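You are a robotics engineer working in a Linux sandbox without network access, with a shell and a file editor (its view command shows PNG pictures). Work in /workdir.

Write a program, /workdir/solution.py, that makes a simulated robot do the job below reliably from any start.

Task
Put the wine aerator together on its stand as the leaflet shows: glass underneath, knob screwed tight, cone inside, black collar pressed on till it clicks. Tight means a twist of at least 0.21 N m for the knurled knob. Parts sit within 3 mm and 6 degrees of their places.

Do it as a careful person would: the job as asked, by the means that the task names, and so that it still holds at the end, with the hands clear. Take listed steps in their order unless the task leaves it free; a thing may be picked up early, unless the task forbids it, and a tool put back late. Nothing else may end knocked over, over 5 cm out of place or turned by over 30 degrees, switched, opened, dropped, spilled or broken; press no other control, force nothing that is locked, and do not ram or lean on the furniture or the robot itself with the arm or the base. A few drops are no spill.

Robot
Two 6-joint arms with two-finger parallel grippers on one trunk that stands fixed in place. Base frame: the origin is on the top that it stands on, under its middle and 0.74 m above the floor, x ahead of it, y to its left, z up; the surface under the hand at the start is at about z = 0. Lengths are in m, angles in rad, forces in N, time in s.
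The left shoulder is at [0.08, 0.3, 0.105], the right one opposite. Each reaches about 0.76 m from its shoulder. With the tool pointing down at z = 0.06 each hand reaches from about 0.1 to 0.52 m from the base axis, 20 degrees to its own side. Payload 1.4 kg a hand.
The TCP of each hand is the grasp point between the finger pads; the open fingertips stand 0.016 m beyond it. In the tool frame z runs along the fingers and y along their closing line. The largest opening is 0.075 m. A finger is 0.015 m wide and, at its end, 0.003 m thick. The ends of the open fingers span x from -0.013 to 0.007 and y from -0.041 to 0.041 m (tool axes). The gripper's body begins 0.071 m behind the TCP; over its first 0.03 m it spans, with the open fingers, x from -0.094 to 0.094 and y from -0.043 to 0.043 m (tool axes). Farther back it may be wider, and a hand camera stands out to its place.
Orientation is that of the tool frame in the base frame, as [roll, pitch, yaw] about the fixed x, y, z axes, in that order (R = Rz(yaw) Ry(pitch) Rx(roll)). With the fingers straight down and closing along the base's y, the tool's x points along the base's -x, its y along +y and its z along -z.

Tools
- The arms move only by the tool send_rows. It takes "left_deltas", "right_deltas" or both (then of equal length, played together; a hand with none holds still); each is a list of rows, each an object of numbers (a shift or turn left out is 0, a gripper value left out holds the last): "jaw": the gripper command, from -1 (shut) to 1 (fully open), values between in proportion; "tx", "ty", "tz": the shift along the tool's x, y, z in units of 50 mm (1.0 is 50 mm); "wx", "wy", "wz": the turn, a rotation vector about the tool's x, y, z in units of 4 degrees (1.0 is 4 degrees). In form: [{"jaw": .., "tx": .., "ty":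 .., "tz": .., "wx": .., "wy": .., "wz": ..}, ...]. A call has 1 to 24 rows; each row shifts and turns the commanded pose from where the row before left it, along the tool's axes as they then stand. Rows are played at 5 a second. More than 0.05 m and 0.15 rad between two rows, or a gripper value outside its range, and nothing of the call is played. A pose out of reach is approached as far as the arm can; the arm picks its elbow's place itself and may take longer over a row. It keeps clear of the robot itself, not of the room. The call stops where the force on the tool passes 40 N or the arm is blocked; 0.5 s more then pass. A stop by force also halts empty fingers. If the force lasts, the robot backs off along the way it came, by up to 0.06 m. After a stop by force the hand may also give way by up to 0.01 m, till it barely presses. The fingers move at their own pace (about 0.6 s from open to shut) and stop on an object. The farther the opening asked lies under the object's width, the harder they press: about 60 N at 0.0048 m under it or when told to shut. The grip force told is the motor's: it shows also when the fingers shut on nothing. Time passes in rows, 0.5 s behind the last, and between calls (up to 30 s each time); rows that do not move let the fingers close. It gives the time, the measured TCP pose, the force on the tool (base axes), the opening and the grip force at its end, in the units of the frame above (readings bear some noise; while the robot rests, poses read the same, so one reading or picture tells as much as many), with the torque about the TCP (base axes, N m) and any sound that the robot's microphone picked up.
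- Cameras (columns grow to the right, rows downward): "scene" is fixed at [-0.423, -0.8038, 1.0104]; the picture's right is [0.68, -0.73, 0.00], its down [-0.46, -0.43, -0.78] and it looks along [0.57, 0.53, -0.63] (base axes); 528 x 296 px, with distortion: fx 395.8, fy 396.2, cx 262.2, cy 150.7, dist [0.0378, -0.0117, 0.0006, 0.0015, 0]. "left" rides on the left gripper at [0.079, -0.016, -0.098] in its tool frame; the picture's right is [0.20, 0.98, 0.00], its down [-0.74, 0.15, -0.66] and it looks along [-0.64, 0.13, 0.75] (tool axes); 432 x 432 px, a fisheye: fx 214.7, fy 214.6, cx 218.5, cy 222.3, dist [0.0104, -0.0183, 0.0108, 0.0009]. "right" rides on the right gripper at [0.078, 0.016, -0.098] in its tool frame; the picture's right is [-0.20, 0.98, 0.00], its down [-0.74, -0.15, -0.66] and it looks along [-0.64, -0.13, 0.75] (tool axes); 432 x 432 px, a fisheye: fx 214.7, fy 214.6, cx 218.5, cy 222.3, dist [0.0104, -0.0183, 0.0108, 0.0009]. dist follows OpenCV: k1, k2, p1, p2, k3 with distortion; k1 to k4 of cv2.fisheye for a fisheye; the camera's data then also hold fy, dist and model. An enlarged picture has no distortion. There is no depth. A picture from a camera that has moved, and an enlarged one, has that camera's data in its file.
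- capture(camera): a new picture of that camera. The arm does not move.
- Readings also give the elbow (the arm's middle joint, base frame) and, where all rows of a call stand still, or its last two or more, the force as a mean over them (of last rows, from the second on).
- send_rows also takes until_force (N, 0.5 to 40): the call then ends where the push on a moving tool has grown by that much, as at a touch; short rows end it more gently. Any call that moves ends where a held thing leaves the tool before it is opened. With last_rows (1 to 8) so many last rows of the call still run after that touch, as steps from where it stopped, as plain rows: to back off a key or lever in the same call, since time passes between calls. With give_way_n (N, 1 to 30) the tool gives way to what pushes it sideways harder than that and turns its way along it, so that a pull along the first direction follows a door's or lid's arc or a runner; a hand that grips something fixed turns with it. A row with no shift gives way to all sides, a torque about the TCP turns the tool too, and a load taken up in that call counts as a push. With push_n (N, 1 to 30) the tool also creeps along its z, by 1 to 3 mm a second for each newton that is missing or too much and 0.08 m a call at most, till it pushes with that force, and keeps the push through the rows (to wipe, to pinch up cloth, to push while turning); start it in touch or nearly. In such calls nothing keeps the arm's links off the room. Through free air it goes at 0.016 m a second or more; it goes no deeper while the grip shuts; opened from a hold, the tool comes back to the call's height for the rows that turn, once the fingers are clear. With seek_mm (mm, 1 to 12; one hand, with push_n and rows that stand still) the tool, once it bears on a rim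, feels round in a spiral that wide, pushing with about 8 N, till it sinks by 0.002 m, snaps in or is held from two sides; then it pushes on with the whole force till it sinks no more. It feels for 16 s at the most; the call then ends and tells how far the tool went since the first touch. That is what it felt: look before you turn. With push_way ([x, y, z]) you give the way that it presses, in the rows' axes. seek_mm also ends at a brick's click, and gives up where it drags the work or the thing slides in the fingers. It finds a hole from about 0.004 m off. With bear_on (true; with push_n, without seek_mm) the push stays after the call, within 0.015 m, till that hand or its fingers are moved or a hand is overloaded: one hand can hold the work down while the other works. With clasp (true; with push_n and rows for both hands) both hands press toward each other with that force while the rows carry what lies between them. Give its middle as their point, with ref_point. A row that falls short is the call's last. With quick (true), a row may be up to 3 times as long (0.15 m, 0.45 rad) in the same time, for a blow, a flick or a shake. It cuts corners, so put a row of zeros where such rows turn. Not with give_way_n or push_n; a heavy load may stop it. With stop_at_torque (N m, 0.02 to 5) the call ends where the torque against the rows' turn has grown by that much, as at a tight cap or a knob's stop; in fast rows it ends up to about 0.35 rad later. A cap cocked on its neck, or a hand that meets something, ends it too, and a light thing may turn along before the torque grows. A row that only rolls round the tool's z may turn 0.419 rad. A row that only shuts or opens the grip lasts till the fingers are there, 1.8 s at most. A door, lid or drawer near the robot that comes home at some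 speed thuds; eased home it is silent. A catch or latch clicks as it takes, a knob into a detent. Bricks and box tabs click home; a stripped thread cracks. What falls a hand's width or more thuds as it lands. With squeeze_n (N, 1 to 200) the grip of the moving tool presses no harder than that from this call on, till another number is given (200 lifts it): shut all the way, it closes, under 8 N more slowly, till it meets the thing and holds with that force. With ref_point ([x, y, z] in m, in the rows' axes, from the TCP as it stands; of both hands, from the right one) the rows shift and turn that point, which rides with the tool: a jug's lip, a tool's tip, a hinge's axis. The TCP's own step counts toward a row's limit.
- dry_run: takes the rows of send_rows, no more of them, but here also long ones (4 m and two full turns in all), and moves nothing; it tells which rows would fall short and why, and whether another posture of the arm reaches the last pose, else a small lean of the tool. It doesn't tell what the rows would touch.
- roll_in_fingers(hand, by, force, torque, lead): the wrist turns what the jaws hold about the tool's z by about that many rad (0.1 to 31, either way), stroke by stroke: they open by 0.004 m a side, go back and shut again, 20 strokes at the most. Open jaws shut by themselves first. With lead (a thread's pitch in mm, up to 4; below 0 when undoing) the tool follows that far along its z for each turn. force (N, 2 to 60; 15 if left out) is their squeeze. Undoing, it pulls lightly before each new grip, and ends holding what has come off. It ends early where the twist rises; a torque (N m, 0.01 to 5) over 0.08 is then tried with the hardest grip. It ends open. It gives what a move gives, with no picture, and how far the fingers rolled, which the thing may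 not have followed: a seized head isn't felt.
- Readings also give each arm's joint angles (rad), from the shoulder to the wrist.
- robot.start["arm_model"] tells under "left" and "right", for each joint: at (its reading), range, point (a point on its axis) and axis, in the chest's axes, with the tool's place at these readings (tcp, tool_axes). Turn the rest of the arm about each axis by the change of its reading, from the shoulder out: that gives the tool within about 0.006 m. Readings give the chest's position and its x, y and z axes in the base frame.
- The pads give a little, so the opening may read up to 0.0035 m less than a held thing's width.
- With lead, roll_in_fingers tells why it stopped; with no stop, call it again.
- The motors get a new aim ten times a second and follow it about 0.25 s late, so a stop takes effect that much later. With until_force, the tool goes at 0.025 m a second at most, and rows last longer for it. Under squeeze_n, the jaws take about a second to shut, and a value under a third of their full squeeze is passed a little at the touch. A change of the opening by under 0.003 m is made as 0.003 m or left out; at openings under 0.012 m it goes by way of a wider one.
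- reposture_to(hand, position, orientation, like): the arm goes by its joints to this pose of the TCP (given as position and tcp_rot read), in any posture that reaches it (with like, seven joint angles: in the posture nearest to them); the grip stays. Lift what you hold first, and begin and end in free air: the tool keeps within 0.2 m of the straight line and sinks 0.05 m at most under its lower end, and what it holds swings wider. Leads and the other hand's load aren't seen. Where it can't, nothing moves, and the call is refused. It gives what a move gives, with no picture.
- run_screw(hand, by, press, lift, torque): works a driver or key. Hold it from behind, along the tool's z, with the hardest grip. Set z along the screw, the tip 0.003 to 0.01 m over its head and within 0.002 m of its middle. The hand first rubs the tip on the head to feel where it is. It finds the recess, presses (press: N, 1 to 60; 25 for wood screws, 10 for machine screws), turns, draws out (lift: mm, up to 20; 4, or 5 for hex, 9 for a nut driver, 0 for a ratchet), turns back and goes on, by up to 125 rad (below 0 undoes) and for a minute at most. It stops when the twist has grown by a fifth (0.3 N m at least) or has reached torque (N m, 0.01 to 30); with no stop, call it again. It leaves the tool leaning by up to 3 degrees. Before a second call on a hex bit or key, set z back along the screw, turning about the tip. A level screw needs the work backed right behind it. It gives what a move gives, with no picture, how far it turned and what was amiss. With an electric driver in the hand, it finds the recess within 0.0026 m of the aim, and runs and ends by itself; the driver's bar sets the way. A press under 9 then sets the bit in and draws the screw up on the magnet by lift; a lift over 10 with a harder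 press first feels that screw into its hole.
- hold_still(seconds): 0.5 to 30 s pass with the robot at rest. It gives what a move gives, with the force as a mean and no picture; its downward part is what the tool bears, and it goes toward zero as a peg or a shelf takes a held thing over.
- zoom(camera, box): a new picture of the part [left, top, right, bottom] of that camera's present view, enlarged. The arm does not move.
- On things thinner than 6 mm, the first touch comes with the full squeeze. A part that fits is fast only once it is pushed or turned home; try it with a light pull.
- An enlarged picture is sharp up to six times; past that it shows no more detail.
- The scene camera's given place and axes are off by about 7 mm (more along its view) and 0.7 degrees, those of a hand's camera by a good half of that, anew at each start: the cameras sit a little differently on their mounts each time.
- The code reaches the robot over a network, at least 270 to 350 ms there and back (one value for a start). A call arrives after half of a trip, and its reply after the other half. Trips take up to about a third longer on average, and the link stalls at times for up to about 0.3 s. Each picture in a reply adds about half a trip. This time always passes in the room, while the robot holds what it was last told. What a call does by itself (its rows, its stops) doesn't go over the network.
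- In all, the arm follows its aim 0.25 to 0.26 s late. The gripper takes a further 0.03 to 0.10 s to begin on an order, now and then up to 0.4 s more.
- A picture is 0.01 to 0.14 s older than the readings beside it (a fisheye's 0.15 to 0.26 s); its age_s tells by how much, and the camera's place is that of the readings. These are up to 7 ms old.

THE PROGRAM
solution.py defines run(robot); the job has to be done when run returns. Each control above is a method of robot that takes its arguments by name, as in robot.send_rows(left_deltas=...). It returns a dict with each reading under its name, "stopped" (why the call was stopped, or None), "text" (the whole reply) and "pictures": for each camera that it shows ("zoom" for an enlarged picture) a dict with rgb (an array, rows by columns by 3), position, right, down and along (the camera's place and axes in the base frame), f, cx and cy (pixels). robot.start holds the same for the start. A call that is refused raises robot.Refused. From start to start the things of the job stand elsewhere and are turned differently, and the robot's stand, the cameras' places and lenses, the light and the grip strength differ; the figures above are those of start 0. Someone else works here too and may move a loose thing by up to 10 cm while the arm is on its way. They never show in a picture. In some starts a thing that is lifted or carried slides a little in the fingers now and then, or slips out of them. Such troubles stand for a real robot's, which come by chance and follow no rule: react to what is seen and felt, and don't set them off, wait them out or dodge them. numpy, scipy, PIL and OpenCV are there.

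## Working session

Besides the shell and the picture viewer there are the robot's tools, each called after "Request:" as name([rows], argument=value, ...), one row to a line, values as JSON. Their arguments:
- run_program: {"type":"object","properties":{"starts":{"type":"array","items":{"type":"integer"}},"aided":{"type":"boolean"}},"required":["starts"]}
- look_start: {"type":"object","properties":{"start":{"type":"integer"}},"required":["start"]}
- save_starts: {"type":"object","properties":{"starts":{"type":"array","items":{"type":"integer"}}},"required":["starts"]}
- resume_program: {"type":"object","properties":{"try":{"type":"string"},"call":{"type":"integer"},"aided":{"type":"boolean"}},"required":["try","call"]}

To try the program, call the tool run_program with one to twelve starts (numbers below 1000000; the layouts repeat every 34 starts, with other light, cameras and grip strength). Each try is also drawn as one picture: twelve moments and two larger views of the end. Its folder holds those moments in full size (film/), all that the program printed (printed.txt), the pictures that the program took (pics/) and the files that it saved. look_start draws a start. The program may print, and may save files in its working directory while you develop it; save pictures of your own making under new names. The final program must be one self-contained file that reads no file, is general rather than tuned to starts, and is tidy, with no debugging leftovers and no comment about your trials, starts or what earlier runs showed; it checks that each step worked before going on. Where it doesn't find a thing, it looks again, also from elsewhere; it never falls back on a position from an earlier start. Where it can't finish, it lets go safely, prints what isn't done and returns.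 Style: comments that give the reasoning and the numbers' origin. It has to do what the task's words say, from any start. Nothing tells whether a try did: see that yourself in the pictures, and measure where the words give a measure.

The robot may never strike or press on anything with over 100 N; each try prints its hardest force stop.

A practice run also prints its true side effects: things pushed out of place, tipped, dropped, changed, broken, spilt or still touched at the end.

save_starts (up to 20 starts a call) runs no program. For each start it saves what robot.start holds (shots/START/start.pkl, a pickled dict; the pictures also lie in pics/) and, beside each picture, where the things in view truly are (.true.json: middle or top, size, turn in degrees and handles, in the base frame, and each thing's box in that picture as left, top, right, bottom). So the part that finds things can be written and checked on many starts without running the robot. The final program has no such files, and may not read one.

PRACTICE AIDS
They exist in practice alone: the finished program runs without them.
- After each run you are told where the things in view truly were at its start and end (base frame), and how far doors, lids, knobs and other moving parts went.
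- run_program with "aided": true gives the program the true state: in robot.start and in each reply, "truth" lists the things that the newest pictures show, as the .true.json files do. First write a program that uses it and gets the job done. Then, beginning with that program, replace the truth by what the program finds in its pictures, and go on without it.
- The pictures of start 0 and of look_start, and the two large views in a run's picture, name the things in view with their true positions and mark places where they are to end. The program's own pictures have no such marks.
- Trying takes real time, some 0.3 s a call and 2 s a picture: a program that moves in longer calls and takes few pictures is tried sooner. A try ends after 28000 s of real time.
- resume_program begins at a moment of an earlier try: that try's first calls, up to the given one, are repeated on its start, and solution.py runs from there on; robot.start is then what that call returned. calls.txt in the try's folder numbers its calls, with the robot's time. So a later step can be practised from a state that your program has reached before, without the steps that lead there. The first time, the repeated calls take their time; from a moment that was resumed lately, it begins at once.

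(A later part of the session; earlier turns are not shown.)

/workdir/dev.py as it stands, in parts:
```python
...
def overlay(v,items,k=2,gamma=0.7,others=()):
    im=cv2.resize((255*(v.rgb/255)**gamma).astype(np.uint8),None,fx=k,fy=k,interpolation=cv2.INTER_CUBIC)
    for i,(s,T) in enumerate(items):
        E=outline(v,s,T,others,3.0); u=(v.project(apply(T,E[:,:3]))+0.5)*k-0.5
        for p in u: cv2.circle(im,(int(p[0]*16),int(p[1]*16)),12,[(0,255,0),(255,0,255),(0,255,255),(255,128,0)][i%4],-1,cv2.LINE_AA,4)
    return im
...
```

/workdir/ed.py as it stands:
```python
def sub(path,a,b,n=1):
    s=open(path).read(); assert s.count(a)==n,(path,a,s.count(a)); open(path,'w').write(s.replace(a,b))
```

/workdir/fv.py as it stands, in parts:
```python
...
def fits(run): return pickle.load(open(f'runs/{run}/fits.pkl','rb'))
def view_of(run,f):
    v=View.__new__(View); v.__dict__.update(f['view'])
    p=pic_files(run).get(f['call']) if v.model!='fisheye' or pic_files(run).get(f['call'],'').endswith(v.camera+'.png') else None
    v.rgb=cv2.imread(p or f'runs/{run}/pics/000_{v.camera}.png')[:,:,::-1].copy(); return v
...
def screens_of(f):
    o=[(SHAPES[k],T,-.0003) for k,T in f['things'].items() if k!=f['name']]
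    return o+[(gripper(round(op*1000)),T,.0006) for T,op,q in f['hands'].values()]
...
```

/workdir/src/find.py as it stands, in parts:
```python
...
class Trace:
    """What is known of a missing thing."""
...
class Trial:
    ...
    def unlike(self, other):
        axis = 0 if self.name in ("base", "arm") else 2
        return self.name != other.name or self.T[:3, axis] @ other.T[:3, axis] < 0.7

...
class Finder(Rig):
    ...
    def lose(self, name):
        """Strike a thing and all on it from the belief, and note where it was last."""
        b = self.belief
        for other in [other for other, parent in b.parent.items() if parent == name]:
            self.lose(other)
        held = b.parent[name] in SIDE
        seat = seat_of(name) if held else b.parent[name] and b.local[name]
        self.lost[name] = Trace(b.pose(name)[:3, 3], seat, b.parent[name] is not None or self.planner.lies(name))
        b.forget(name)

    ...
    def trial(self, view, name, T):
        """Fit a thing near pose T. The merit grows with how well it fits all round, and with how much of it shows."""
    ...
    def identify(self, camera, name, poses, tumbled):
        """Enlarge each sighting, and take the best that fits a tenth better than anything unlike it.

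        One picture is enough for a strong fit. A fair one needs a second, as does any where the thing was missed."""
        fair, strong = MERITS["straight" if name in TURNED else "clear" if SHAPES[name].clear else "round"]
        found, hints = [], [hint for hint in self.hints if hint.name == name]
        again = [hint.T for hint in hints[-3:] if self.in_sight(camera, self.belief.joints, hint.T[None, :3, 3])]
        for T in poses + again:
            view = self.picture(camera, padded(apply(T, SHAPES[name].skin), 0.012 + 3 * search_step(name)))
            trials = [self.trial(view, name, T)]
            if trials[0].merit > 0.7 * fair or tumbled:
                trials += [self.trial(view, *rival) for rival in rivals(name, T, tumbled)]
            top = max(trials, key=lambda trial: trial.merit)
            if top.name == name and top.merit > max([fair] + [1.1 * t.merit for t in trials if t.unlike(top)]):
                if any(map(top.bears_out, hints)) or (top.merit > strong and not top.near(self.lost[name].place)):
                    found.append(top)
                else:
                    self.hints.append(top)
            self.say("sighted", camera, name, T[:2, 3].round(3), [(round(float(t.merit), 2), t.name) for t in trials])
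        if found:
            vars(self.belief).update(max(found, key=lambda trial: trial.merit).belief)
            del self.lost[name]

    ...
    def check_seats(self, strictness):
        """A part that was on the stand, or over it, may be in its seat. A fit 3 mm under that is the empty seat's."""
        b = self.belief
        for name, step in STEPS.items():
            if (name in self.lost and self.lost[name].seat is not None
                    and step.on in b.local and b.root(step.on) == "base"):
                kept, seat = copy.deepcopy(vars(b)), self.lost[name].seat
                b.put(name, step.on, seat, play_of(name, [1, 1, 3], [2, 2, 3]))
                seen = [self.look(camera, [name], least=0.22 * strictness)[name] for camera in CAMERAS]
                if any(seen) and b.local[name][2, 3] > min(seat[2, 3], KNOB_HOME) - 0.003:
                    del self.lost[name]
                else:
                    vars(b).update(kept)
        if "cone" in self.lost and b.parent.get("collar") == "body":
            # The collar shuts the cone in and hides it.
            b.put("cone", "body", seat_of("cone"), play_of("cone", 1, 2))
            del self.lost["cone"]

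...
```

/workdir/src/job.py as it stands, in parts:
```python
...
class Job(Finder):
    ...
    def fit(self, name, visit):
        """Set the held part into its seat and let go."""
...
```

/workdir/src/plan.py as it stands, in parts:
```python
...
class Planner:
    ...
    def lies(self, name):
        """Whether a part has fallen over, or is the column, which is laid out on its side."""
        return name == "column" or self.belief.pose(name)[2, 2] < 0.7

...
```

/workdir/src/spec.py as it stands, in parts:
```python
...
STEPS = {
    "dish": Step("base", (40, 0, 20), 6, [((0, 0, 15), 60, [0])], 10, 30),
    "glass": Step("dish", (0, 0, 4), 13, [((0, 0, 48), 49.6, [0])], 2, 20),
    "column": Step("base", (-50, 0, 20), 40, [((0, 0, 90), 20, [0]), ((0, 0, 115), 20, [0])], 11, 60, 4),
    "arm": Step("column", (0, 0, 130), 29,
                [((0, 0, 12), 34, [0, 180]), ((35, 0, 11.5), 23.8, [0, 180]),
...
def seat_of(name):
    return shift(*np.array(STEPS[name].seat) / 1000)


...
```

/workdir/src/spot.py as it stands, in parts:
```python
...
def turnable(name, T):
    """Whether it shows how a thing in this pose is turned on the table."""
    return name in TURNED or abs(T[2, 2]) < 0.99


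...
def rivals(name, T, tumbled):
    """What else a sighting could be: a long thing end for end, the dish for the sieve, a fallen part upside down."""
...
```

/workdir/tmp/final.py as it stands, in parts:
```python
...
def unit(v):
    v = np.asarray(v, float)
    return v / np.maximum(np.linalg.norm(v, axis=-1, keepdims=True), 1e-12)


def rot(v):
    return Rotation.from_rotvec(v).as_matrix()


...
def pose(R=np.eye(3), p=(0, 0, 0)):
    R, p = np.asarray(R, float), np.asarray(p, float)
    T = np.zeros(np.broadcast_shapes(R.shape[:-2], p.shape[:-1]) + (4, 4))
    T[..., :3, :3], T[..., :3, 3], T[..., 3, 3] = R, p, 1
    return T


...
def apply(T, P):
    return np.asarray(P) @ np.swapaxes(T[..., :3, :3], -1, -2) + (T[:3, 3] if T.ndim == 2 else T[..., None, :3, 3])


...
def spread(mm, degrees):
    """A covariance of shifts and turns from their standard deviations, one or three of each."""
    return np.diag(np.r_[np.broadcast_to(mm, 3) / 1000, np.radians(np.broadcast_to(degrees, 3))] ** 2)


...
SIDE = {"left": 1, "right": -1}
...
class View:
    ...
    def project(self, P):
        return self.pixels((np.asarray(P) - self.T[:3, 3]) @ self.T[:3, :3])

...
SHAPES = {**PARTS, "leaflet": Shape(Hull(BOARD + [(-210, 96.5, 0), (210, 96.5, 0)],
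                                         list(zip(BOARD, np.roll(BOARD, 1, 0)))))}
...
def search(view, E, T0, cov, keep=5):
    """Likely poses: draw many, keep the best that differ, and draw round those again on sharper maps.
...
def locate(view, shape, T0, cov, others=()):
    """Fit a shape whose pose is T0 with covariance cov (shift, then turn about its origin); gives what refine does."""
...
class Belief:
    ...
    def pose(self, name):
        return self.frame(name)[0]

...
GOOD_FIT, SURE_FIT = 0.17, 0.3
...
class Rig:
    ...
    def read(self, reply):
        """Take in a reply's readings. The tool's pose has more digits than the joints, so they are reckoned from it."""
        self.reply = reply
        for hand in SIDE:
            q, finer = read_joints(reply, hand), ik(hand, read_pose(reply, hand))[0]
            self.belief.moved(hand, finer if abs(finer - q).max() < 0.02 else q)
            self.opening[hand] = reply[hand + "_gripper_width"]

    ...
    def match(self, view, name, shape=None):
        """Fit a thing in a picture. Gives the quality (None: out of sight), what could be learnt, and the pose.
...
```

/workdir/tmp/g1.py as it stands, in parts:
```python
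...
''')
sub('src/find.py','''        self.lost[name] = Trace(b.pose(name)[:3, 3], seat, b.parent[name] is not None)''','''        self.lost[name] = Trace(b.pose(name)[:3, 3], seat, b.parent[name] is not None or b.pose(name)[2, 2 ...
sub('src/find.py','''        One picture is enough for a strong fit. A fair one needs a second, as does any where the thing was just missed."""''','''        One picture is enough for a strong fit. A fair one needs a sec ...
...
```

```bash
cd /workdir && awk '/LANDED collar/{f=1} f' runs/052_start233/log.txt | grep -v " dish q\| base q\| arm q" | cut -c1-140 | head -48; for s in 209 212; do echo == $s; awk '/LANDED collar/{f=1} f' runs/052_start$s/log.txt | grep "sighted\|FOUND\|collar q" | cut -c1-120 | head -16; done
```

```text
750 1728s cpu 109 LANDED collar [0.263, -0.064, 0.029] 90
750 1728s cpu 109 scan scene ['collar']
      fit436@758 scene collar q=0.49 m=12.9 n=244 move [ -0.4 -13.7  -3.9  -0.4   0.3 -20.4] vs truth [-7. -1.  6.]
      fit437@758 scene collar q=0.43 m=15.2 n=224 move [-14.5  -6.7  -2.9  -0.4   0.3 -20.4] vs truth [-7. -1.  7.]
      fit438@758 scene collar q=0.07 m=3.5 n=331 move [  0.3 -13.4  -0.2   0.   -0.    0. ] vs truth [ 1. -4.  4.]
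      fit439@758 scene collar q=0.06 m=1.3 n=353 move [-4. -7. -0.  0.  0.  0.] vs truth [-3.  3.  4.]
758 1728s cpu 110 sighted scene collar [ 0.272 -0.036] [(0.58, 'collar'), (0.52, 'collar'), (0.09, 'collar'), (0.07, 'collar')]
      fit440@759 scene collar q=0.07 m=0.0 n=330 move [ 0.4  0.1  0.2 -0.  -0.  -0. ] vs truth [-5. -2.  4.]
      fit441@759 scene collar q=0.08 m=0.1 n=355 move [ 1.4 -1.  -0.3  0.   0.  -0. ] vs truth [-4. -3.  3.]
759 1728s cpu 110 sighted scene collar [ 0.261 -0.069] [(0.07, 'collar'), (0.1, 'collar')]
      fit442@760 scene collar q=0.45 m=1.0 n=232 move [-1.   0.9 -2.7 -0.3  0.3  2.3] vs truth [-7. -0.  7.]
      fit443@760 scene collar q=0.49 m=1.3 n=221 move [-2.3  1.9 -3.7 -0.3  0.3  2.4] vs truth [-6. -0.  7.]
      fit444@760 scene collar q=0.06 m=0.2 n=330 move [-1.1  3.   0.3 -0.  -0.  -0. ] vs truth [-6.  1.  4.]
      fit445@760 scene collar q=0.07 m=0.1 n=355 move [ 1.7 -0.2  0.2  0.  -0.  -0. ] vs truth [-3. -2.  4.]
760 1728s cpu 111 sighted scene collar [ 0.247 -0.086] [(0.52, 'collar'), (0.57, 'collar'), (0.08, 'collar'), (0.08, 'collar')]
760 1728s cpu 111 scan right ['collar']
      fit447@767 right collar q=0.30 m=1.5 n=368 move [-1.2 -0.6  2.5 -0.1  0.  -1.8] vs truth [-4. -7.  5.]
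      fit448@767 right collar q=0.27 m=0.5 n=453 move [-2.9  3.6 -0.8 -0.1  0.1 -1.9] vs truth [-4. -4.  2.]
      fit449@767 right collar q=0.04 m=1.5 n=506 move [ 6.8 -7.   0.  -0.  -0.   0. ] vs truth [  5. -14.  -4.]
      fit450@767 right collar q=0.05 m=2.5 n=554 move [  7.  -12.4   0.3   0.    0.   -0. ] vs truth [  5. -20.  -3.]
767 1728s cpu 112 sighted right collar [ 0.273 -0.051] [(0.34, 'collar'), (0.34, 'collar'), (0.06, 'collar'), (0.06, 'collar')]
      fit451@768 right collar q=0.27 m=0.4 n=445 move [-1.5  2.5 -0.8 -0.1  0.1  2.7] vs truth [-4. -4.  2.]
      fit452@768 right collar q=0.29 m=1.6 n=370 move [-2.6  0.6  2.3 -0.1  0.   2.7] vs truth [-4. -7.  5.]
      fit453@768 right collar q=0.03 m=0.3 n=517 move [ 1.3  4.3 -0.3  0.   0.   0. ] vs truth [-1. -3. -4.]
      fit454@768 right collar q=0.05 m=2.3 n=568 move [  6.9 -10.9  -0.5  -0.    0.    0. ] vs truth [  5. -18.  -4.]
768 1728s cpu 113 sighted right collar [ 0.247 -0.086] [(0.35, 'collar'), (0.32, 'collar'), (0.03, 'collar'), (0.06, 'collar')]
      fit455@769 right collar q=0.28 m=2.2 n=364 move [ 2.6 -6.3 -2.4 -0.1  0.1  0.4] vs truth [ -3. -10.   7.]
      fit456@769 right collar q=0.22 m=1.6 n=448 move [ 3.5 -5.8 -1.7 -0.1  0.2 -0.2] vs truth [-2. -9.  8.]
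      fit457@769 right collar q=0.04 m=1.8 n=505 move [ 9.3  0.4  0.1  0.  -0.   0. ] vs truth [ 3. -3. -4.]
      fit458@769 right collar q=0.06 m=5.0 n=555 move [ 11.1 -16.4   0.1   0.    0.   -0. ] vs truth [  5. -20.  -4.]
769 1728s cpu 114 sighted right collar [ 0.27  -0.047] [(0.33, 'collar'), (0.23, 'collar'), (0.05, 'collar'), (0.07, 'collar')]
769 1728s cpu 114 FOUND collar None [-3. -9.  6.] tilt 90/90
769 1728s cpu 115 plan collar 5.4 left False
      fit459@774 left collar q=0.37 m=3.4 n=354 move [-1.   7.3 -1.9  1.1  0.6 -0.5] vs truth [-5. -1.  5.]
      fit460@776 left collar q=0.30 m=0.7 n=475 move [-0.1  0.4  0.4  0.3 -0.3 -0. ] vs truth [-4. -6.  7.]
      fit461@778 left collar q=0.32 m=3.3 n=731 move [-0.1 -0.6 -1.4 -0.3  0.4 -0.3] vs truth [-4. -7.  6.]
      fit462@780 left collar q=0.31 m=0.6 n=762 move [ 0.1 -0.  -0.3 -0.2  0.1 -0. ] vs truth [-3. -6.  7.]
      fit463@783 left collar q=0.32 m=0.6 n=671 move [ 0.2 -0.1 -0.3 -0.2  0.1  0.5] vs truth [-2. -7.  7.]
      fit464@786 left collar q=0.34 m=1.3 n=686 move [-1.3 -0.2  0.   0.   0.  -0. ] vs truth [ 2. -4.  4.]
      fit465@788 left body q=0.38 m=3.7 n=260 move [ 5.1 -1.4  4.2 -0.8 -0.7  0.4] vs truth [ 3. -4.  3.]
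      fit468@792 left body q=0.41 m=0.6 n=309 move [-0.1 -0.5 -0.  -0.1 -0.3 -0. ] vs truth [-1. -4. -2.]
      fit469@792 left collar q=0.32 m=1.9 n=413 move [-0.8  0.3 -0.1 -0.1  0.  -0. ] vs truth [-1. -3. -2.]
792 1804s cpu 117 line up collar [ 0.6 -0.9 -0.1] [-0.1 -0.1  0. ]
      fit470@794 left body q=0.41 m=1.4 n=316 move [-0.2 -0.6 -0.1 -0.  -0.2 -0. ] vs truth [-1. -4. -2.]
      fit471@794 left collar q=0.34 m=1.2 n=427 move [-0.5 -0.4 -0.   0.  -0.1  0. ] vs truth [-2. -4. -1.]
794 1808s cpu 117 line up collar [ 0.6 -0.8  0.4] [ 0.1  0.1 -0.2]
      fit472@796 left body q=0.41 m=1.5 n=318 move [ 0.3  0.6  0.3 -0.1 -0.1  0. ] vs truth [-0. -3. -1.]
      fit473@796 left collar q=0.35 m=0.5 n=421 move [-0.4 -0.2 -0.   0.  -0.   0. ] vs truth [-1. -4. -1.]
== 209
      fit529@851 scene collar q=0.50 m=0.5 n=186 move [ 2.5 -3.5 -0.  -0.  -0.   2.7] vs truth [-16.  -2.  13.]
      fit530@851 scene collar q=0.28 m=0.8 n=247 move [ 1.3 -5.3  0.4 -0.  -0.1  2.9] vs truth [-16.  -2.  13.]
      fit531@851 scene collar q=0.05 m=1.8 n=264 move [ 9.4 -3.8  0.1  0.   0.   0. ] vs truth [-9. -2.  6.]
      fit532@851 scene collar q=0.05 m=1.7 n=294 move [ 9.1 -3.9 -0.2 -0.  -0.   0. ] vs truth [-9. -2.  6.]
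851 1933s cpu 148 sighted scene collar [ 0.309 -0.189] [(0.48, 'collar'), (0.24, 'collar'), (0.04, 'collar'), (0.04, 'co
      fit533@852 scene collar q=0.10 m=0.6 n=203 move [ 1.5 -5.2 -0.3  0.   0.   2.5] vs truth [-12.  -3.  12.]
      fit534@852 scene collar q=0.09 m=0.7 n=213 move [ 0.9  5.9 -0.  -0.   0.  -0.9] vs truth [-12.   8.  13.]
      fit535@852 scene collar q=0.04 m=1.9 n=276 move [-2.7 -9.4 -0.4  0.  -0.   0. ] vs truth [-15.  -7.   6.]
      fit536@852 scene collar q=0.06 m=0.4 n=309 move [ 3.6 -3.8 -0.3 -0.  -0.   0. ] vs truth [-9. -2.  6.]
852 1933s cpu 148 sighted scene collar [ 0.287 -0.199] [(0.07, 'collar'), (0.06, 'collar'), (0.03, 'collar'), (0.05, 'co
      fit537@853 scene collar q=0.09 m=1.1 n=221 move [ 1.8  5.7  0.2 -0.1  0.  -4.5] vs truth [-12.   8.  13.]
      fit538@853 scene collar q=0.08 m=0.5 n=203 move [-3.6 -2.8  0.1 -0.   0.  -2.3] vs truth [-15.  -1.  13.]
      fit539@853 scene collar q=0.05 m=0.5 n=276 move [ 3.6 -3.9 -0.1  0.   0.   0. ] vs truth [-9. -2.  6.]
      fit540@853 scene collar q=0.05 m=0.4 n=309 move [ 3.6 -4.  -0.6 -0.   0.   0. ] vs truth [-9. -2.  6.]
853 1933s cpu 149 sighted scene collar [ 0.301 -0.157] [(0.07, 'collar'), (0.06, 'collar'), (0.04, 'collar'), (0.04, 'co
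853 1933s cpu 149 FOUND collar None [-12.  -7.  -1.] tilt 90/90
== 212
      fit495@792 scene collar q=0.48 m=0.3 n=309 move [ 2.4  0.4 -0.1 -0.  -0.   2.7] vs truth [ 4.  6. 10.]
      fit496@792 scene collar q=0.31 m=0.4 n=370 move [ 1.3 -1.3  0.4 -0.1 -0.2  2.8] vs truth [ 3.  6. 10.]
      fit497@792 scene collar q=0.05 m=2.6 n=430 move [11.6 -1.8  0.   0.   0.  -0. ] vs truth [13.  5.  3.]
      fit498@792 scene collar q=0.05 m=1.8 n=469 move [ 9.4  0.4  0.4  0.   0.  -0. ] vs truth [11.  7.  4.]
792 1681s cpu 128 sighted scene collar [ 0.309 -0.2  ] [(0.68, 'collar'), (0.39, 'collar'), (0.06, 'collar'), (0.05, 'co
      fit499@793 scene collar q=0.30 m=0.2 n=359 move [ 2.1  0.2  0.1 -0.1 -0.1 -1.8] vs truth [ 4.  6. 10.]
      fit500@793 scene collar q=0.48 m=0.2 n=310 move [ 1.8 -1.3 -0.4  0.   0.1 -1.9] vs truth [4. 6. 9.]
      fit501@793 scene collar q=0.05 m=1.8 n=430 move [ 9.4  0.3  0.2  0.   0.  -0. ] vs truth [11.  7.  4.]
      fit502@793 scene collar q=0.05 m=1.7 n=469 move [ 9.3  0.2  0.   0.  -0.  -0. ] vs truth [11.  7.  3.]
793 1681s cpu 129 sighted scene collar [ 0.269 -0.182] [(0.39, 'collar'), (0.68, 'collar'), (0.05, 'collar'), (0.05, 'co
      fit503@794 scene collar q=0.10 m=1.1 n=300 move [-1.8 -6.1  0.7  0.  -0.   3.5] vs truth [ 4.  7. 10.]
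      fit504@794 scene collar q=0.07 m=1.4 n=342 move [-3.  -6.1  1.   0.1 -0.   4.1] vs truth [ 6.  6. 11.]
      fit505@794 scene collar q=0.05 m=1.6 n=430 move [ 6.  -7.1  0.5  0.  -0.  -0. ] vs truth [13.  5.  4.]
      fit506@794 scene collar q=0.05 m=0.7 n=468 move [ 4.  -5.2 -0.1  0.   0.  -0. ] vs truth [11.  7.  3.]
794 1681s cpu 129 sighted scene collar [ 0.287 -0.205] [(0.11, 'collar'), (0.1, 'collar'), (0.06, 'collar'), (0.06, 'col
794 1681s cpu 129 FOUND collar None [ 6.  2. -1.] tilt 90/90
```

```bash
cd /workdir && cat fv.py; sed -n 1,40p src/spot.py; sed -n '/^def weakest_support/,/^def /p' src/fit.py
```

```text
"""fv.py run idx... : overlays of recorded fits (green = fit, magenta = prior)"""
from dev import *
import glob
def fits(run): return pickle.load(open(f'runs/{run}/fits.pkl','rb'))
def view_of(run,f):
    v=View.__new__(View); v.__dict__.update(f['view'])
    p=pic_files(run).get(f['call']) if v.model!='fisheye' or pic_files(run).get(f['call'],'').endswith(v.camera+'.png') else None
    v.rgb=cv2.imread(p or f'runs/{run}/pics/000_{v.camera}.png')[:,:,::-1].copy(); return v
@functools.cache
def pic_files(run):
    calls=[int(l.split()[0]) for l in open(f'runs/{run}/calls.txt') if l.split()[-1] in ('zoom','capture')]
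    files=sorted((p for p in glob.glob(f'runs/{run}/pics/*.png') if '/000_' not in p),key=lambda p:int(p.split('/')[-1].split('_')[0]))
    return dict(zip(calls[::-1],files[::-1]))
def screens_of(f):
    o=[(SHAPES[k],T,-.0003) for k,T in f['things'].items() if k!=f['name']]
    return o+[(gripper(round(op*1000)),T,.0006) for T,op,q in f['hands'].values()]
if __name__=='__main__':
    ims=[];lab=[];run=None;plain=False;cols=4;size=400
    for a in sys.argv[1:]:
        if '_start' in a: run=a; F=fits(run); continue
        if a[0]=='c': cols=int(a[1:]); size=1560//cols; continue
        plain=a[0]=='p'; f=F[int(a.lstrip('p'))]; v=view_of(run,f); s=SHAPES[f['name']]
        ims.append(overlay(v,[] if plain else [(s,f['T'])]+([(s,f['T0'])] if f['q']<.18 or f['m']>15 else []),2,.6,screens_of(f))); lab.append('%s %s %s q%.2f'%(run[4:],a,f['name'],f['q']))
    sheet(ims,'tmp/a.png',cols,size,labels=lab)


# ======================================================================================================================
# Sighting things whose place is not known
# ======================================================================================================================

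# How each thing's pixels differ from the bare table's: least and most log brightness, log red and log blue. The ranges
# are taken wide from pictures of the things, as they only say where the edges are worth a look.
STEEL = ((-1.2, -0.2, -0.04), (1.2, 0.03, 0.4))
COLOURS = {
    "leaflet": ((-0.35, -0.16, 0.04), (1.2, 0.0, 0.35)),
    "base": ((-1.9, -0.15, 0.0), (-0.3, 0.03, 0.35)),
    "body": ((-4, 0.38, -0.3), (0.2, 2.5, 1.2)),
    "arm": ((-2.0, 0.11, -0.38), (0.0, 0.38, 0.12)),
    "knob": ((-1.2, 0.08, -1.4), (0.6, 0.34, -0.36)),
    "collar": ((-4, -0.15, -0.2), (-0.7, 0.12, 0.3)),
    "column": STEEL,
    "dish": STEEL,
    "sieve": STEEL,
    "cone": ((-0.6, -0.2, -0.04), (1.2, 0.03, 0.3)),
    "glass": ((-0.6, -0.035, -0.05), (0.1, 0.035, 0.05)),
}
# Turned end for end about its middle or about these points, much of a long thing looks as before.
PIVOTS = {"base": [(0.04, 0, 0)], "column": [(0, 0, 0.065)], "arm": [(0.09, 0, 0)]}


def table_grid(step):
    """Points of the table's plane where a thing of the job can stand: to a little beyond the arms' reach of 0.76 m."""
    x, y = np.meshgrid(np.arange(-0.15, 0.87, step), np.arange(-0.78, 0.78, step))
    return np.stack([x, y, 0 * x], -1)[np.hypot(x - 0.06, abs(y) - 0.3) < 0.8]


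SPOTS = table_grid(0.03)


def turnable(name, T):
    """Whether it shows how a thing in this pose is turned on the table."""
    return name in TURNED or abs(T[2, 2]) < 0.99


def weakest_support(view, E, T, telling):
    """The share of an outline that lies on edges: among the telling points, or in the direction where it is least.

    One long straight edge, the table's say, bears out a third of the column's outline, but next to nothing of this."""
    P, u, n = in_picture(view, T, E)
    d, w = nearest_edges(view, u, n, 1.5)
    J, w = pixel_slopes(view, P, u, n, T[:3, 3])[:, :3], w / (1 + 4 * d * d) ** 2
    return min(np.linalg.eigvals(np.linalg.pinv(J.T @ J) @ (J.T * w) @ J).real.min(),
               w[telling].sum() / max(telling.sum(), 20))


def edge_maps(view, blur):
```

```bash
cd /workdir && export OMP_NUM_THREADS=1 OPENBLAS_NUM_THREADS=1; cat > t58.py <<'E'
from fv import *
import re
for s in (233,209,212,206,239,211,204,208,210,214,207):
    run='052_start%d'%s; F=fits(run); L=open(f'runs/{run}/log.txt').read().split('\n')
    for i,l in enumerate(L):
        m=re.search(r'FOUND (\w+) None.*tilt (\d+)/(\d+)',l)
        if m and int(m[2])>45 and m[1] in ('glass','collar','knob','dish','sieve'):
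            name=m[1]; sg=[x for x in L[:i] if 'sighted' in x and name in x][-9:]; best=max(([float(a) for a in re.findall(r'\((\d\.\d+),',x)] for x in sg),key=max)
            ids=[int(re.search(r'fit(\d+)@',x)[1]) for x in L[i:i+14] if re.search(r'fit\d+@\d+ (left|right) '+name,x)][:5]; o=[]
            for k in ids:
                f=F[k]; v=view_of(run,f); sh=SHAPES[name]; sc=screens_of(f); T=f['T']
                ax=unit(np.cross([0,0,1.],T[:3,2])) if abs(T[2,2])<.9 else np.array([1.,0,0]); c=apply(T,sh.middle); up=np.cross(T[:3,2],ax)
                U=pose(p=c)@pose(rot(np.pi*up))@pose(p=-c)@T
                o.append('%.2f/%.2f'%(locate(v,sh,T,spread(1.5,2),sc)[2],locate(v,sh,U,spread(1.5,2),sc)[2]))
            print(s,name,m[2],m[3],best,o,flush=True)
E
ulimit -v 2500000; timeout 500 python t58.py
```

```text
233 collar 90 90 [0.58, 0.52, 0.09, 0.07] ['0.38/0.38', '0.30/0.40', '0.32/0.34', '0.32/0.31', '0.32/0.35']
209 glass 88 88 [0.23, 0.12, 0.03] []
209 glass 88 88 [0.35, 0.13, 0.04] ['0.26/0.12', '0.26/0.12', '0.30/0.12', '0.30/0.11', '0.48/0.17']
209 collar 90 90 [0.48, 0.24, 0.04, 0.04] ['0.34/0.21', '0.36/0.34', '0.32/0.36', '0.38/0.39', '0.40/0.39']
212 glass 88 88 [0.31, 0.11, 0.04] ['0.23/0.09', '0.22/0.10', '0.21/0.08', '0.21/0.08', '0.32/0.16']
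212 collar 90 90 [0.68, 0.39, 0.06, 0.05] ['0.46/0.36', '0.45/0.37', '0.44/0.43', '0.40/0.38', '0.02/0.09']
206 glass 88 88 [0.26, 0.14, 0.05] ['0.19/0.10', '0.19/0.10', '0.19/0.12', '0.19/0.12', '0.28/0.13']
206 knob 90 90 [0.6] ['0.31/0.24', '0.31/0.16', '0.38/0.21', '0.39/0.19', '0.47/0.14']
239 knob 90 90 [0.51] ['0.36/0.24', '0.45/0.30', '0.44/0.16', '0.43/0.16', '0.43/0.16']
239 knob 180 180 [0.59, 0.42] ['0.45/0.13', '0.47/0.30', '0.55/0.40', '0.55/0.40', '0.48/0.29']
211 knob 90 90 [0.69] ['0.35/0.17', '0.42/0.22', '0.46/0.15', '0.43/0.14', '0.56/0.15']
211 knob 180 180 [0.69] ['0.46/0.28', '0.48/0.33', '0.57/0.45', '0.55/0.44', '0.58/0.42']
204 sieve 180 180 [0.72, 0.28] ['0.42/0.17', '0.44/0.20', '0.44/0.23', '0.43/0.21', '0.43/0.21']
208 dish 180 180 [0.71, 0.21, 0.1, 0.08] ['0.67/0.23', '0.67/0.22', '0.70/0.19', '0.70/0.19', '0.68/0.18']
208 knob 180 180 [0.09, 0.11, 0.21, 0.36] ['0.41/0.25', '0.42/0.31', '0.52/0.38', '0.46/0.31', '0.46/0.30']
210 dish 180 180 [0.72, 0.15, 0.29, 0.32] ['0.62/0.21', '0.61/0.16', '0.62/0.21', '0.59/0.20', '0.59/0.15']
210 sieve 180 121 [0.72, 0.15, 0.29, 0.32] ['0.42/0.17', '0.46/0.14', '0.46/0.19', '0.45/0.19', '0.44/0.18']
214 dish 180 180 [0.77, 0.23] ['0.53/0.20', '0.62/0.20', '0.51/0.32', '0.59/0.32', '0.59/0.30']
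214 knob 180 180 [0.47, 0.68] ['0.47/0.20', '0.47/0.36', '0.55/0.42', '0.53/0.30', '0.50/0.23']
207 sieve 180 180 [0.71, 0.26, 0.21, 0.35] ['0.32/0.13', '0.33/0.13', '0.33/0.13', '0.40/0.16', '0.40/0.18']
```

```bash
cd /workdir && export OMP_NUM_THREADS=1 OPENBLAS_NUM_THREADS=1; python - <<'E'
import glob,re
from collections import Counter
for f in sorted(glob.glob('runs/0[45]*_start*/log.txt')):
    L=open(f).read().split('\n')
    for i,l in enumerate(L):
        if l.startswith('Trouble') and 'held thing' in l:
            prev=[x for x in L[:i] if re.match(r' *\d+ +\d+s cpu',x) and not 'seated' in x][-1]
            call=int(re.search(r'TEXT (\d+)',L[i-1])[1]) if 'TEXT' in L[i-1] else -1
            nxt=next((x for x in L[i:] if 'FOUND' in x),'')
            print(f[5:17],' '.join(prev.split()[4 if prev.split()[2]=='cpu' else 3:][:2]),'+%d'%(call-int(prev.split()[0])),re.search(r'row \d+',l)[0],'->',' '.join(nxt[nxt.find('FOUND')+6:].split()[:2]),nxt.split()[-1] if nxt else '')
E
```

```text
040_start19/ plan sieve +12 row 7 -> sieve None 0/0
040_start21/ plan knob +12 row 4 -> knob None 0/0
040_start22/ plan column +11 row 5 -> column None 90/90
040_start23/ sighted right +5 row 3 -> column None 90/90
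042_start26/ plan column +18 row 4 -> column None 90/90
042_start27/ plan dish +15 row 12 -> dish None 0/0
042_start31/ plan dish +12 row 9 -> dish None 0/0
042_start32/ plan sieve +15 row 12 -> sieve None 0/0
043_start106 plan dish +13 row 4 -> dish None 0/0
043_start111 plan arm +13 row 11 -> arm None 0/0
043_start111 plan arm +11 row 6 -> arm None 0/0
045_start130 plan body +13 row 13 -> body None 80/81
045_start133 plan body +16 row 8 -> body None 81/81
045_start133 plan sieve +14 row 10 -> sieve None 0/0
048_start141 plan glass +1 row 7 -> glass None 88/88
049_start205 stroke False +5 row 4 -> knob column 1/0
049_start205 stroke False +5 row 4 -> knob column 1/0
049_start205 stroke False +8 row 6 -> knob column 1/0
050_start149 plan dish +11 row 9 -> dish None 0/0
050_start151 plan knob +14 row 10 -> knob None 0/0
050_start151 plan knob +15 row 7 -> knob None 180/180
050_start154 plan dish +18 row 6 -> dish None 0/0
050_start156 plan body +18 row 9 -> body None 80/81
052_start204 plan column +14 row 13 -> column None 90/90
052_start207 plan sieve +11 row 11 -> sieve collar 1/0
052_start210 plan column +16 row 6 -> column None 90/90
052_start210 DROP body +16 row 7 -> body None 81/81
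052_start233 plan column +17 row 5 -> column None 90/90
```

```bash
cd /workdir && export OMP_NUM_THREADS=1 OPENBLAS_NUM_THREADS=1; python - <<'E'
from ed import sub
sub('src/find.py','''        held = b.parent[name] in SIDE
        seat = seat_of(name) if held else b.parent[name] and b.local[name]
        self.lost[name] = Trace(b.pose(name)[:3, 3], seat, b.parent[name] is not None or self.planner.lies(name))
''','''        place, seat = b.pose(name)[:3, 3], b.parent[name] and b.local[name]
        if b.parent[name] in SIDE:
            # Only what slips out right over its seat can have dropped into it.
            on = STEPS[name].on
            over = on in b.local and np.linalg.norm((b.pose(on) @ seat_of(name))[:2, 3] - place[:2]) < 0.02
            seat = seat_of(name) if over else None
        self.lost[name] = Trace(place, seat, b.parent[name] is not None or self.planner.lies(name))
''')
sub('src/find.py','''        """A part that was on the stand, or over it, may be in its seat. A fit 3 mm under that is the empty seat's."""
''','''        """A part that was on the stand, or over it, may be in its seat.

        An empty seat's rim can pass for the part: a fit 3 mm too low never counts, and a fair one only once the part
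        has been looked for elsewhere."""
''')
sub('src/find.py','least=0.22 * strictness)','least=SURE_FIT * strictness ** 2)')
sub('src/find.py','''                trials += [self.trial(view, *rival) for rival in rivals(name, T, tumbled)]
            top = max(trials, key=lambda trial: trial.merit)
            if top.name == name and top.merit > max([fair] + [1.1 * t.merit for t in trials if t.unlike(top)]):
''','''                trials += [self.trial(view, *rival) for rival in rivals(name, T, tumbled)
                           if not self.belief.parent.get(rival[0])]
            top = max(trials, key=lambda trial: trial.merit)
            # From the side, a lying collar is alike at both ends; only a look into it gives one of them a clear lead.
            lead = 1.35 if name == "collar" and turnable(name, top.T) else 1.1
            if top.name == name and top.merit > max([fair] + [lead * t.merit for t in trials if t.unlike(top)]):
''')
E
grep -h "FOUND \(dish\|glass\|column\|arm\|knob\|body\|cone\|collar\|sieve\) [a-z]" runs/0[45]*_start*/log.txt | cut -c1-100 | head -20; grep -n "sighted.*collar" runs/052_start233/log.txt | sed -n '4,14p' | cut -c1-140
```

```text
174  222s cpu  47 FOUND dish base [ 60.  -8. -28.] tilt 0/131
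991 1844s cpu 173 FOUND dish base [ 60.  -7. -31.] tilt 1/132
263  518s cpu  74 FOUND column base [11. -3.  1.] tilt 1/0
727 1591s cpu  33 FOUND knob column [-14.  -5.   2.] tilt 1/0
857 1848s cpu  45 FOUND knob column [-14.  -4.   0.] tilt 1/0
956 2158s cpu 148 FOUND sieve collar [-268.  -11.  224.] tilt 1/0
185  256s cpu  45 FOUND glass dish [-168.  -52.   34.] tilt 4/88
1192 2188s cpu 187 FOUND cone body [-1. -3.  0.] tilt 1/1
1192 2188s cpu 187 FOUND collar body [-4. -3. 28.] tilt 4/169
1192 2188s cpu 187 FOUND body arm [-2. -3.  1.] tilt 1/1
2696 3496s cpu 358 FOUND collar body [-5.  0. 31.] tilt 9/173
2722 3552s cpu 363 FOUND collar body [-9.  4. 36.] tilt 11/173
2748 3584s cpu 369 FOUND collar body [-14.   6.  32.] tilt 16/173
2771 3618s cpu 375 FOUND collar body [-18.   8.  38.] tilt 17/173
2912 3738s cpu 394 FOUND collar body [-9.  8. 49.] tilt 13/173
629:760 1728s cpu 111 sighted scene collar [ 0.247 -0.086] [(0.52, 'collar'), (0.57, 'collar'), (0.08, 'collar'), (0.08, 'collar')]
636:767 1728s cpu 112 sighted right collar [ 0.273 -0.051] [(0.34, 'collar'), (0.34, 'collar'), (0.06, 'collar'), (0.06, 'collar')]
641:768 1728s cpu 113 sighted right collar [ 0.247 -0.086] [(0.35, 'collar'), (0.32, 'collar'), (0.03, 'collar'), (0.06, 'collar')]
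646:769 1728s cpu 114 sighted right collar [ 0.27  -0.047] [(0.33, 'collar'), (0.23, 'collar'), (0.05, 'collar'), (0.07, 'collar')]
744:868 1904s cpu 128 sighted right collar [0.401 0.515] [(0.04, 'collar'), (0.05, 'collar'), (0.02, 'collar'), (0.03, 'collar')]
778:913 1941s cpu 136 sighted left collar [0.356 0.175] [(0.05, 'collar'), (0.05, 'collar'), (0.03, 'collar'), (0.03, 'collar')]
783:914 1941s cpu 137 sighted left collar [0.343 0.219] [(0.04, 'collar'), (0.04, 'collar'), (0.03, 'collar'), (0.02, 'collar')]
851:992 2022s cpu 152 sighted scene collar [0.321 0.136] [(0.04, 'collar'), (0.06, 'collar'), (0.15, 'collar'), (0.15, 'collar')]
856:993 2022s cpu 152 sighted scene collar [0.351 0.127] [(0.02, 'collar'), (0.06, 'collar'), (0.13, 'collar'), (0.11, 'collar')]
893:1038 2064s cpu 160 sighted scene collar [0.307 0.097] [(0.08, 'collar'), (0.09, 'collar'), (0.13, 'collar'), (0.15, 'collar')]
898:1039 2064s cpu 160 sighted scene collar [0.321 0.131] [(0.05, 'collar'), (0.07, 'collar'), (0.16, 'collar'), (0.0, 'collar')]
```

```bash
cd /workdir && export OMP_NUM_THREADS=1 OPENBLAS_NUM_THREADS=1; python - <<'E'
from fv import *
F=fits('052_start233')
for k in (436,437,442,443,447,448,451,452,455,456,459,460): print(k,F[k]['T'][:3,2].round(2),round(F[k]['q'],2))
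E
python fv.py 052_start233 c3 p436 436 437 p447 455 456 p459 460 462
```

```text
436 [-0.6  -0.8   0.01] 0.49
437 [ 0.6   0.8  -0.01] 0.43
442 [ 0.6   0.8  -0.01] 0.45
443 [-0.6  -0.8   0.01] 0.49
447 [-0.59 -0.8   0.  ] 0.3
448 [ 0.6  0.8 -0. ] 0.27
451 [ 0.6  0.8 -0. ] 0.27
452 [-0.6 -0.8  0. ] 0.29
455 [-0.59 -0.81  0.01] 0.28
456 [0.6 0.8 0. ] 0.22
459 [-0.6 -0.8 -0. ] 0.37
460 [-0.59 -0.8   0.  ] 0.3
```

View /workdir/tmp/a.png

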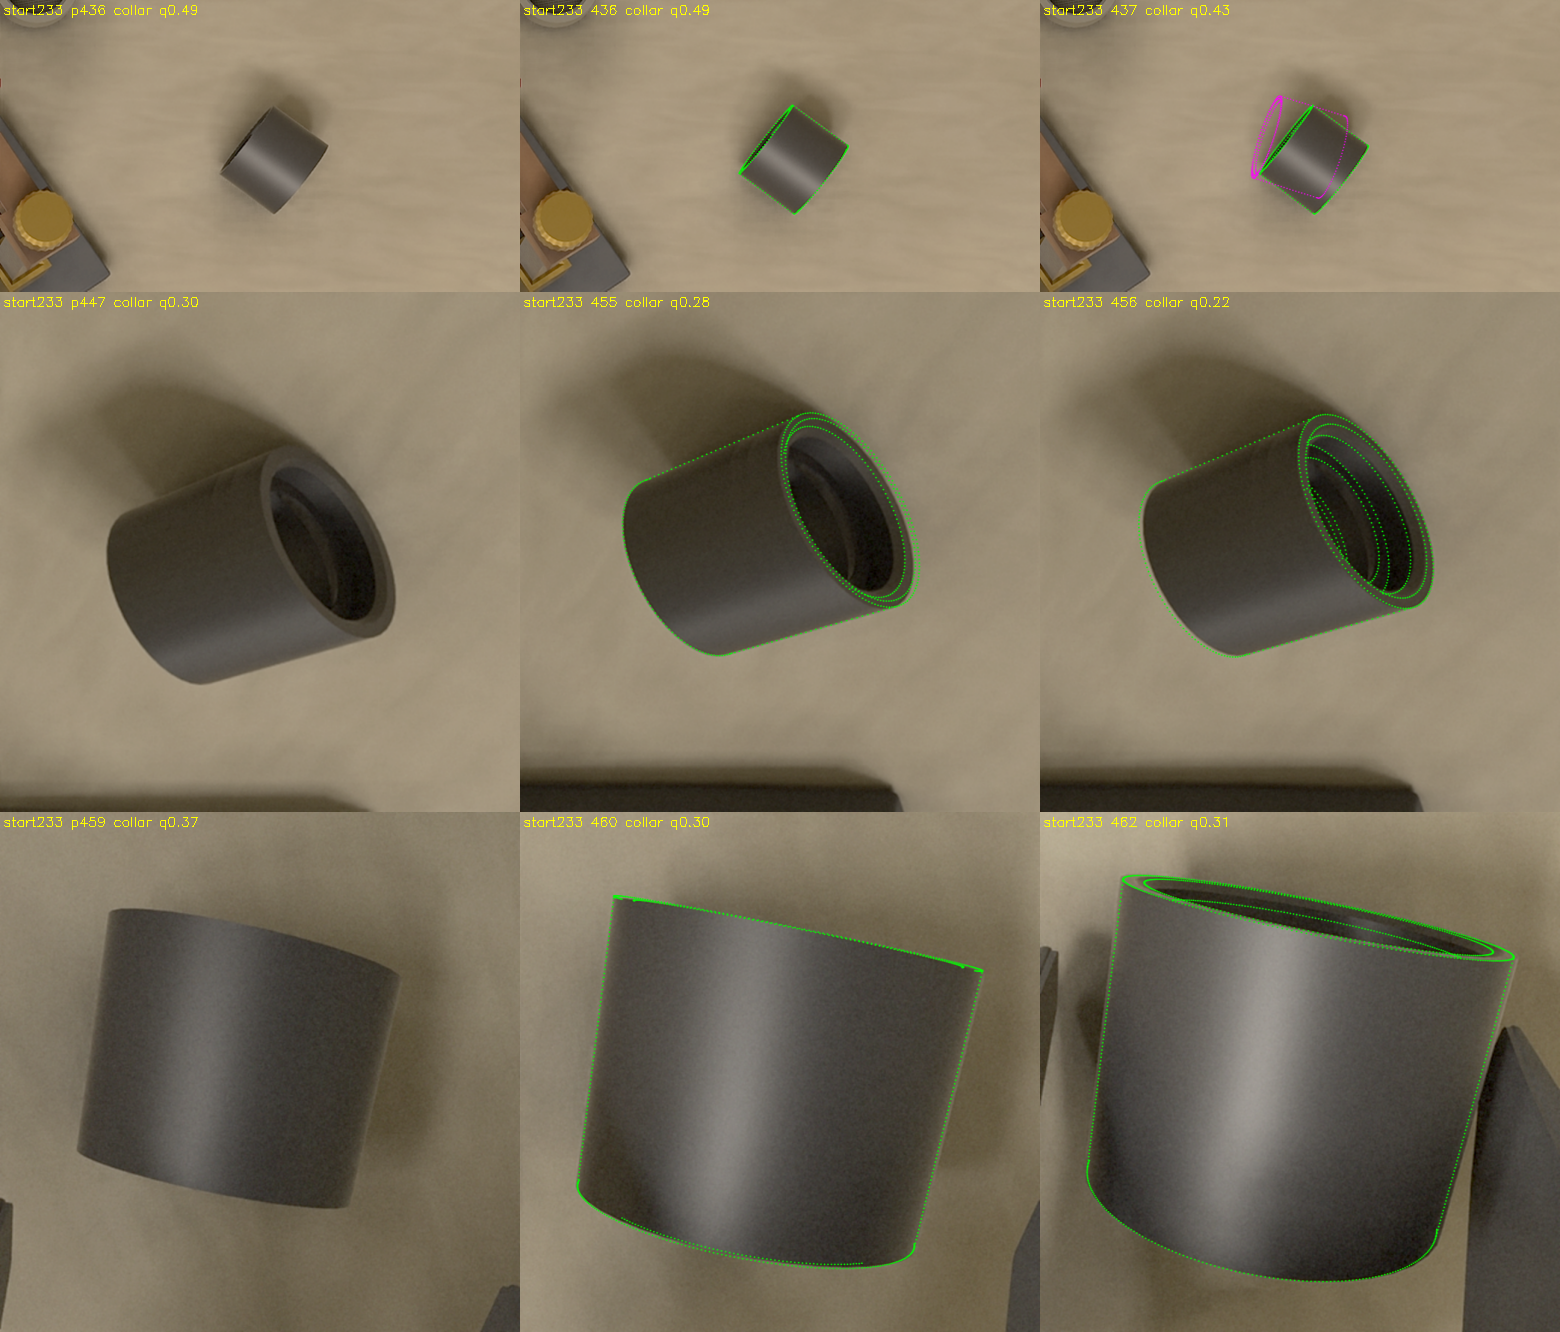

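```bash
cd /workdir && export OMP_NUM_THREADS=1 OPENBLAS_NUM_THREADS=1; python - <<'E'
from fv import *
run='052_start233'; F=fits(run); f=F[448]; v=view_of(run,f); s=SHAPES['collar']
a=overlay(v,[],4,.45); b=overlay(v,[(s,f['T'])],4,.45)
c=(v.project(apply(f['T'],np.array([[0,0,0.]])))[0]*4).astype(int)
cut=lambda im: im[max(c[1]-400,0):c[1]+400,max(c[0]-330,0):c[0]+330]
cv2.imwrite('tmp/a.png',np.hstack([cut(a),cut(b)])[:,:,::-1])
E
sed -n '/^def locate/,$p' src/fit.py | head -60
```

```text
def locate(view, shape, T0, cov, others=()):
    """Fit a shape whose pose is T0 with covariance cov (shift, then turn about its origin); gives what refine does."""
    E = outline(view, shape, T0, others)
    if len(E) < 20:
        return T0, np.zeros((6, 6)), 0.0
    info = np.linalg.inv(cov)
    fits = [refine(view, E, T, info, (4, 3, 2, 1.5), T0) for T in (T0, *search(view, E, T0, cov))]
    T = max(fits, key=lambda fit: fit[2] - 0.002 * between(T0, fit[0]) @ info @ between(T0, fit[0]))[0]
    E = outline(view, shape, T, others, 3.0)
    if len(E) < 20:
        return T0, np.zeros((6, 6)), 0.0
    return refine(view, E, T, info, (3, 2, 1.5, 1.5), T0)


def fit_floor(view, P, origin):
    """The error that a fit keeps however many edge points it has: 0.12 mm for the model and a quarter of a pixel.

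    Turns and distance are judged by the outline's size, so they suffer the more the smaller it is."""
    middle = P.mean(0)
    ray = middle - view.T[:3, 3]
    far, size = np.linalg.norm(ray), np.sqrt(((P - middle) ** 2).sum(1).mean())
    side = 0.00012 + 0.25 * far / view.f[0]
    cov = np.diag([side ** 2] * 3 + [(0.7 * side / size) ** 2] * 3)
    cov[:3, :3] += np.outer(ray, ray) * (0.5 * side / size) ** 2
    A = about(origin - middle)
    return A @ cov @ A.T
```

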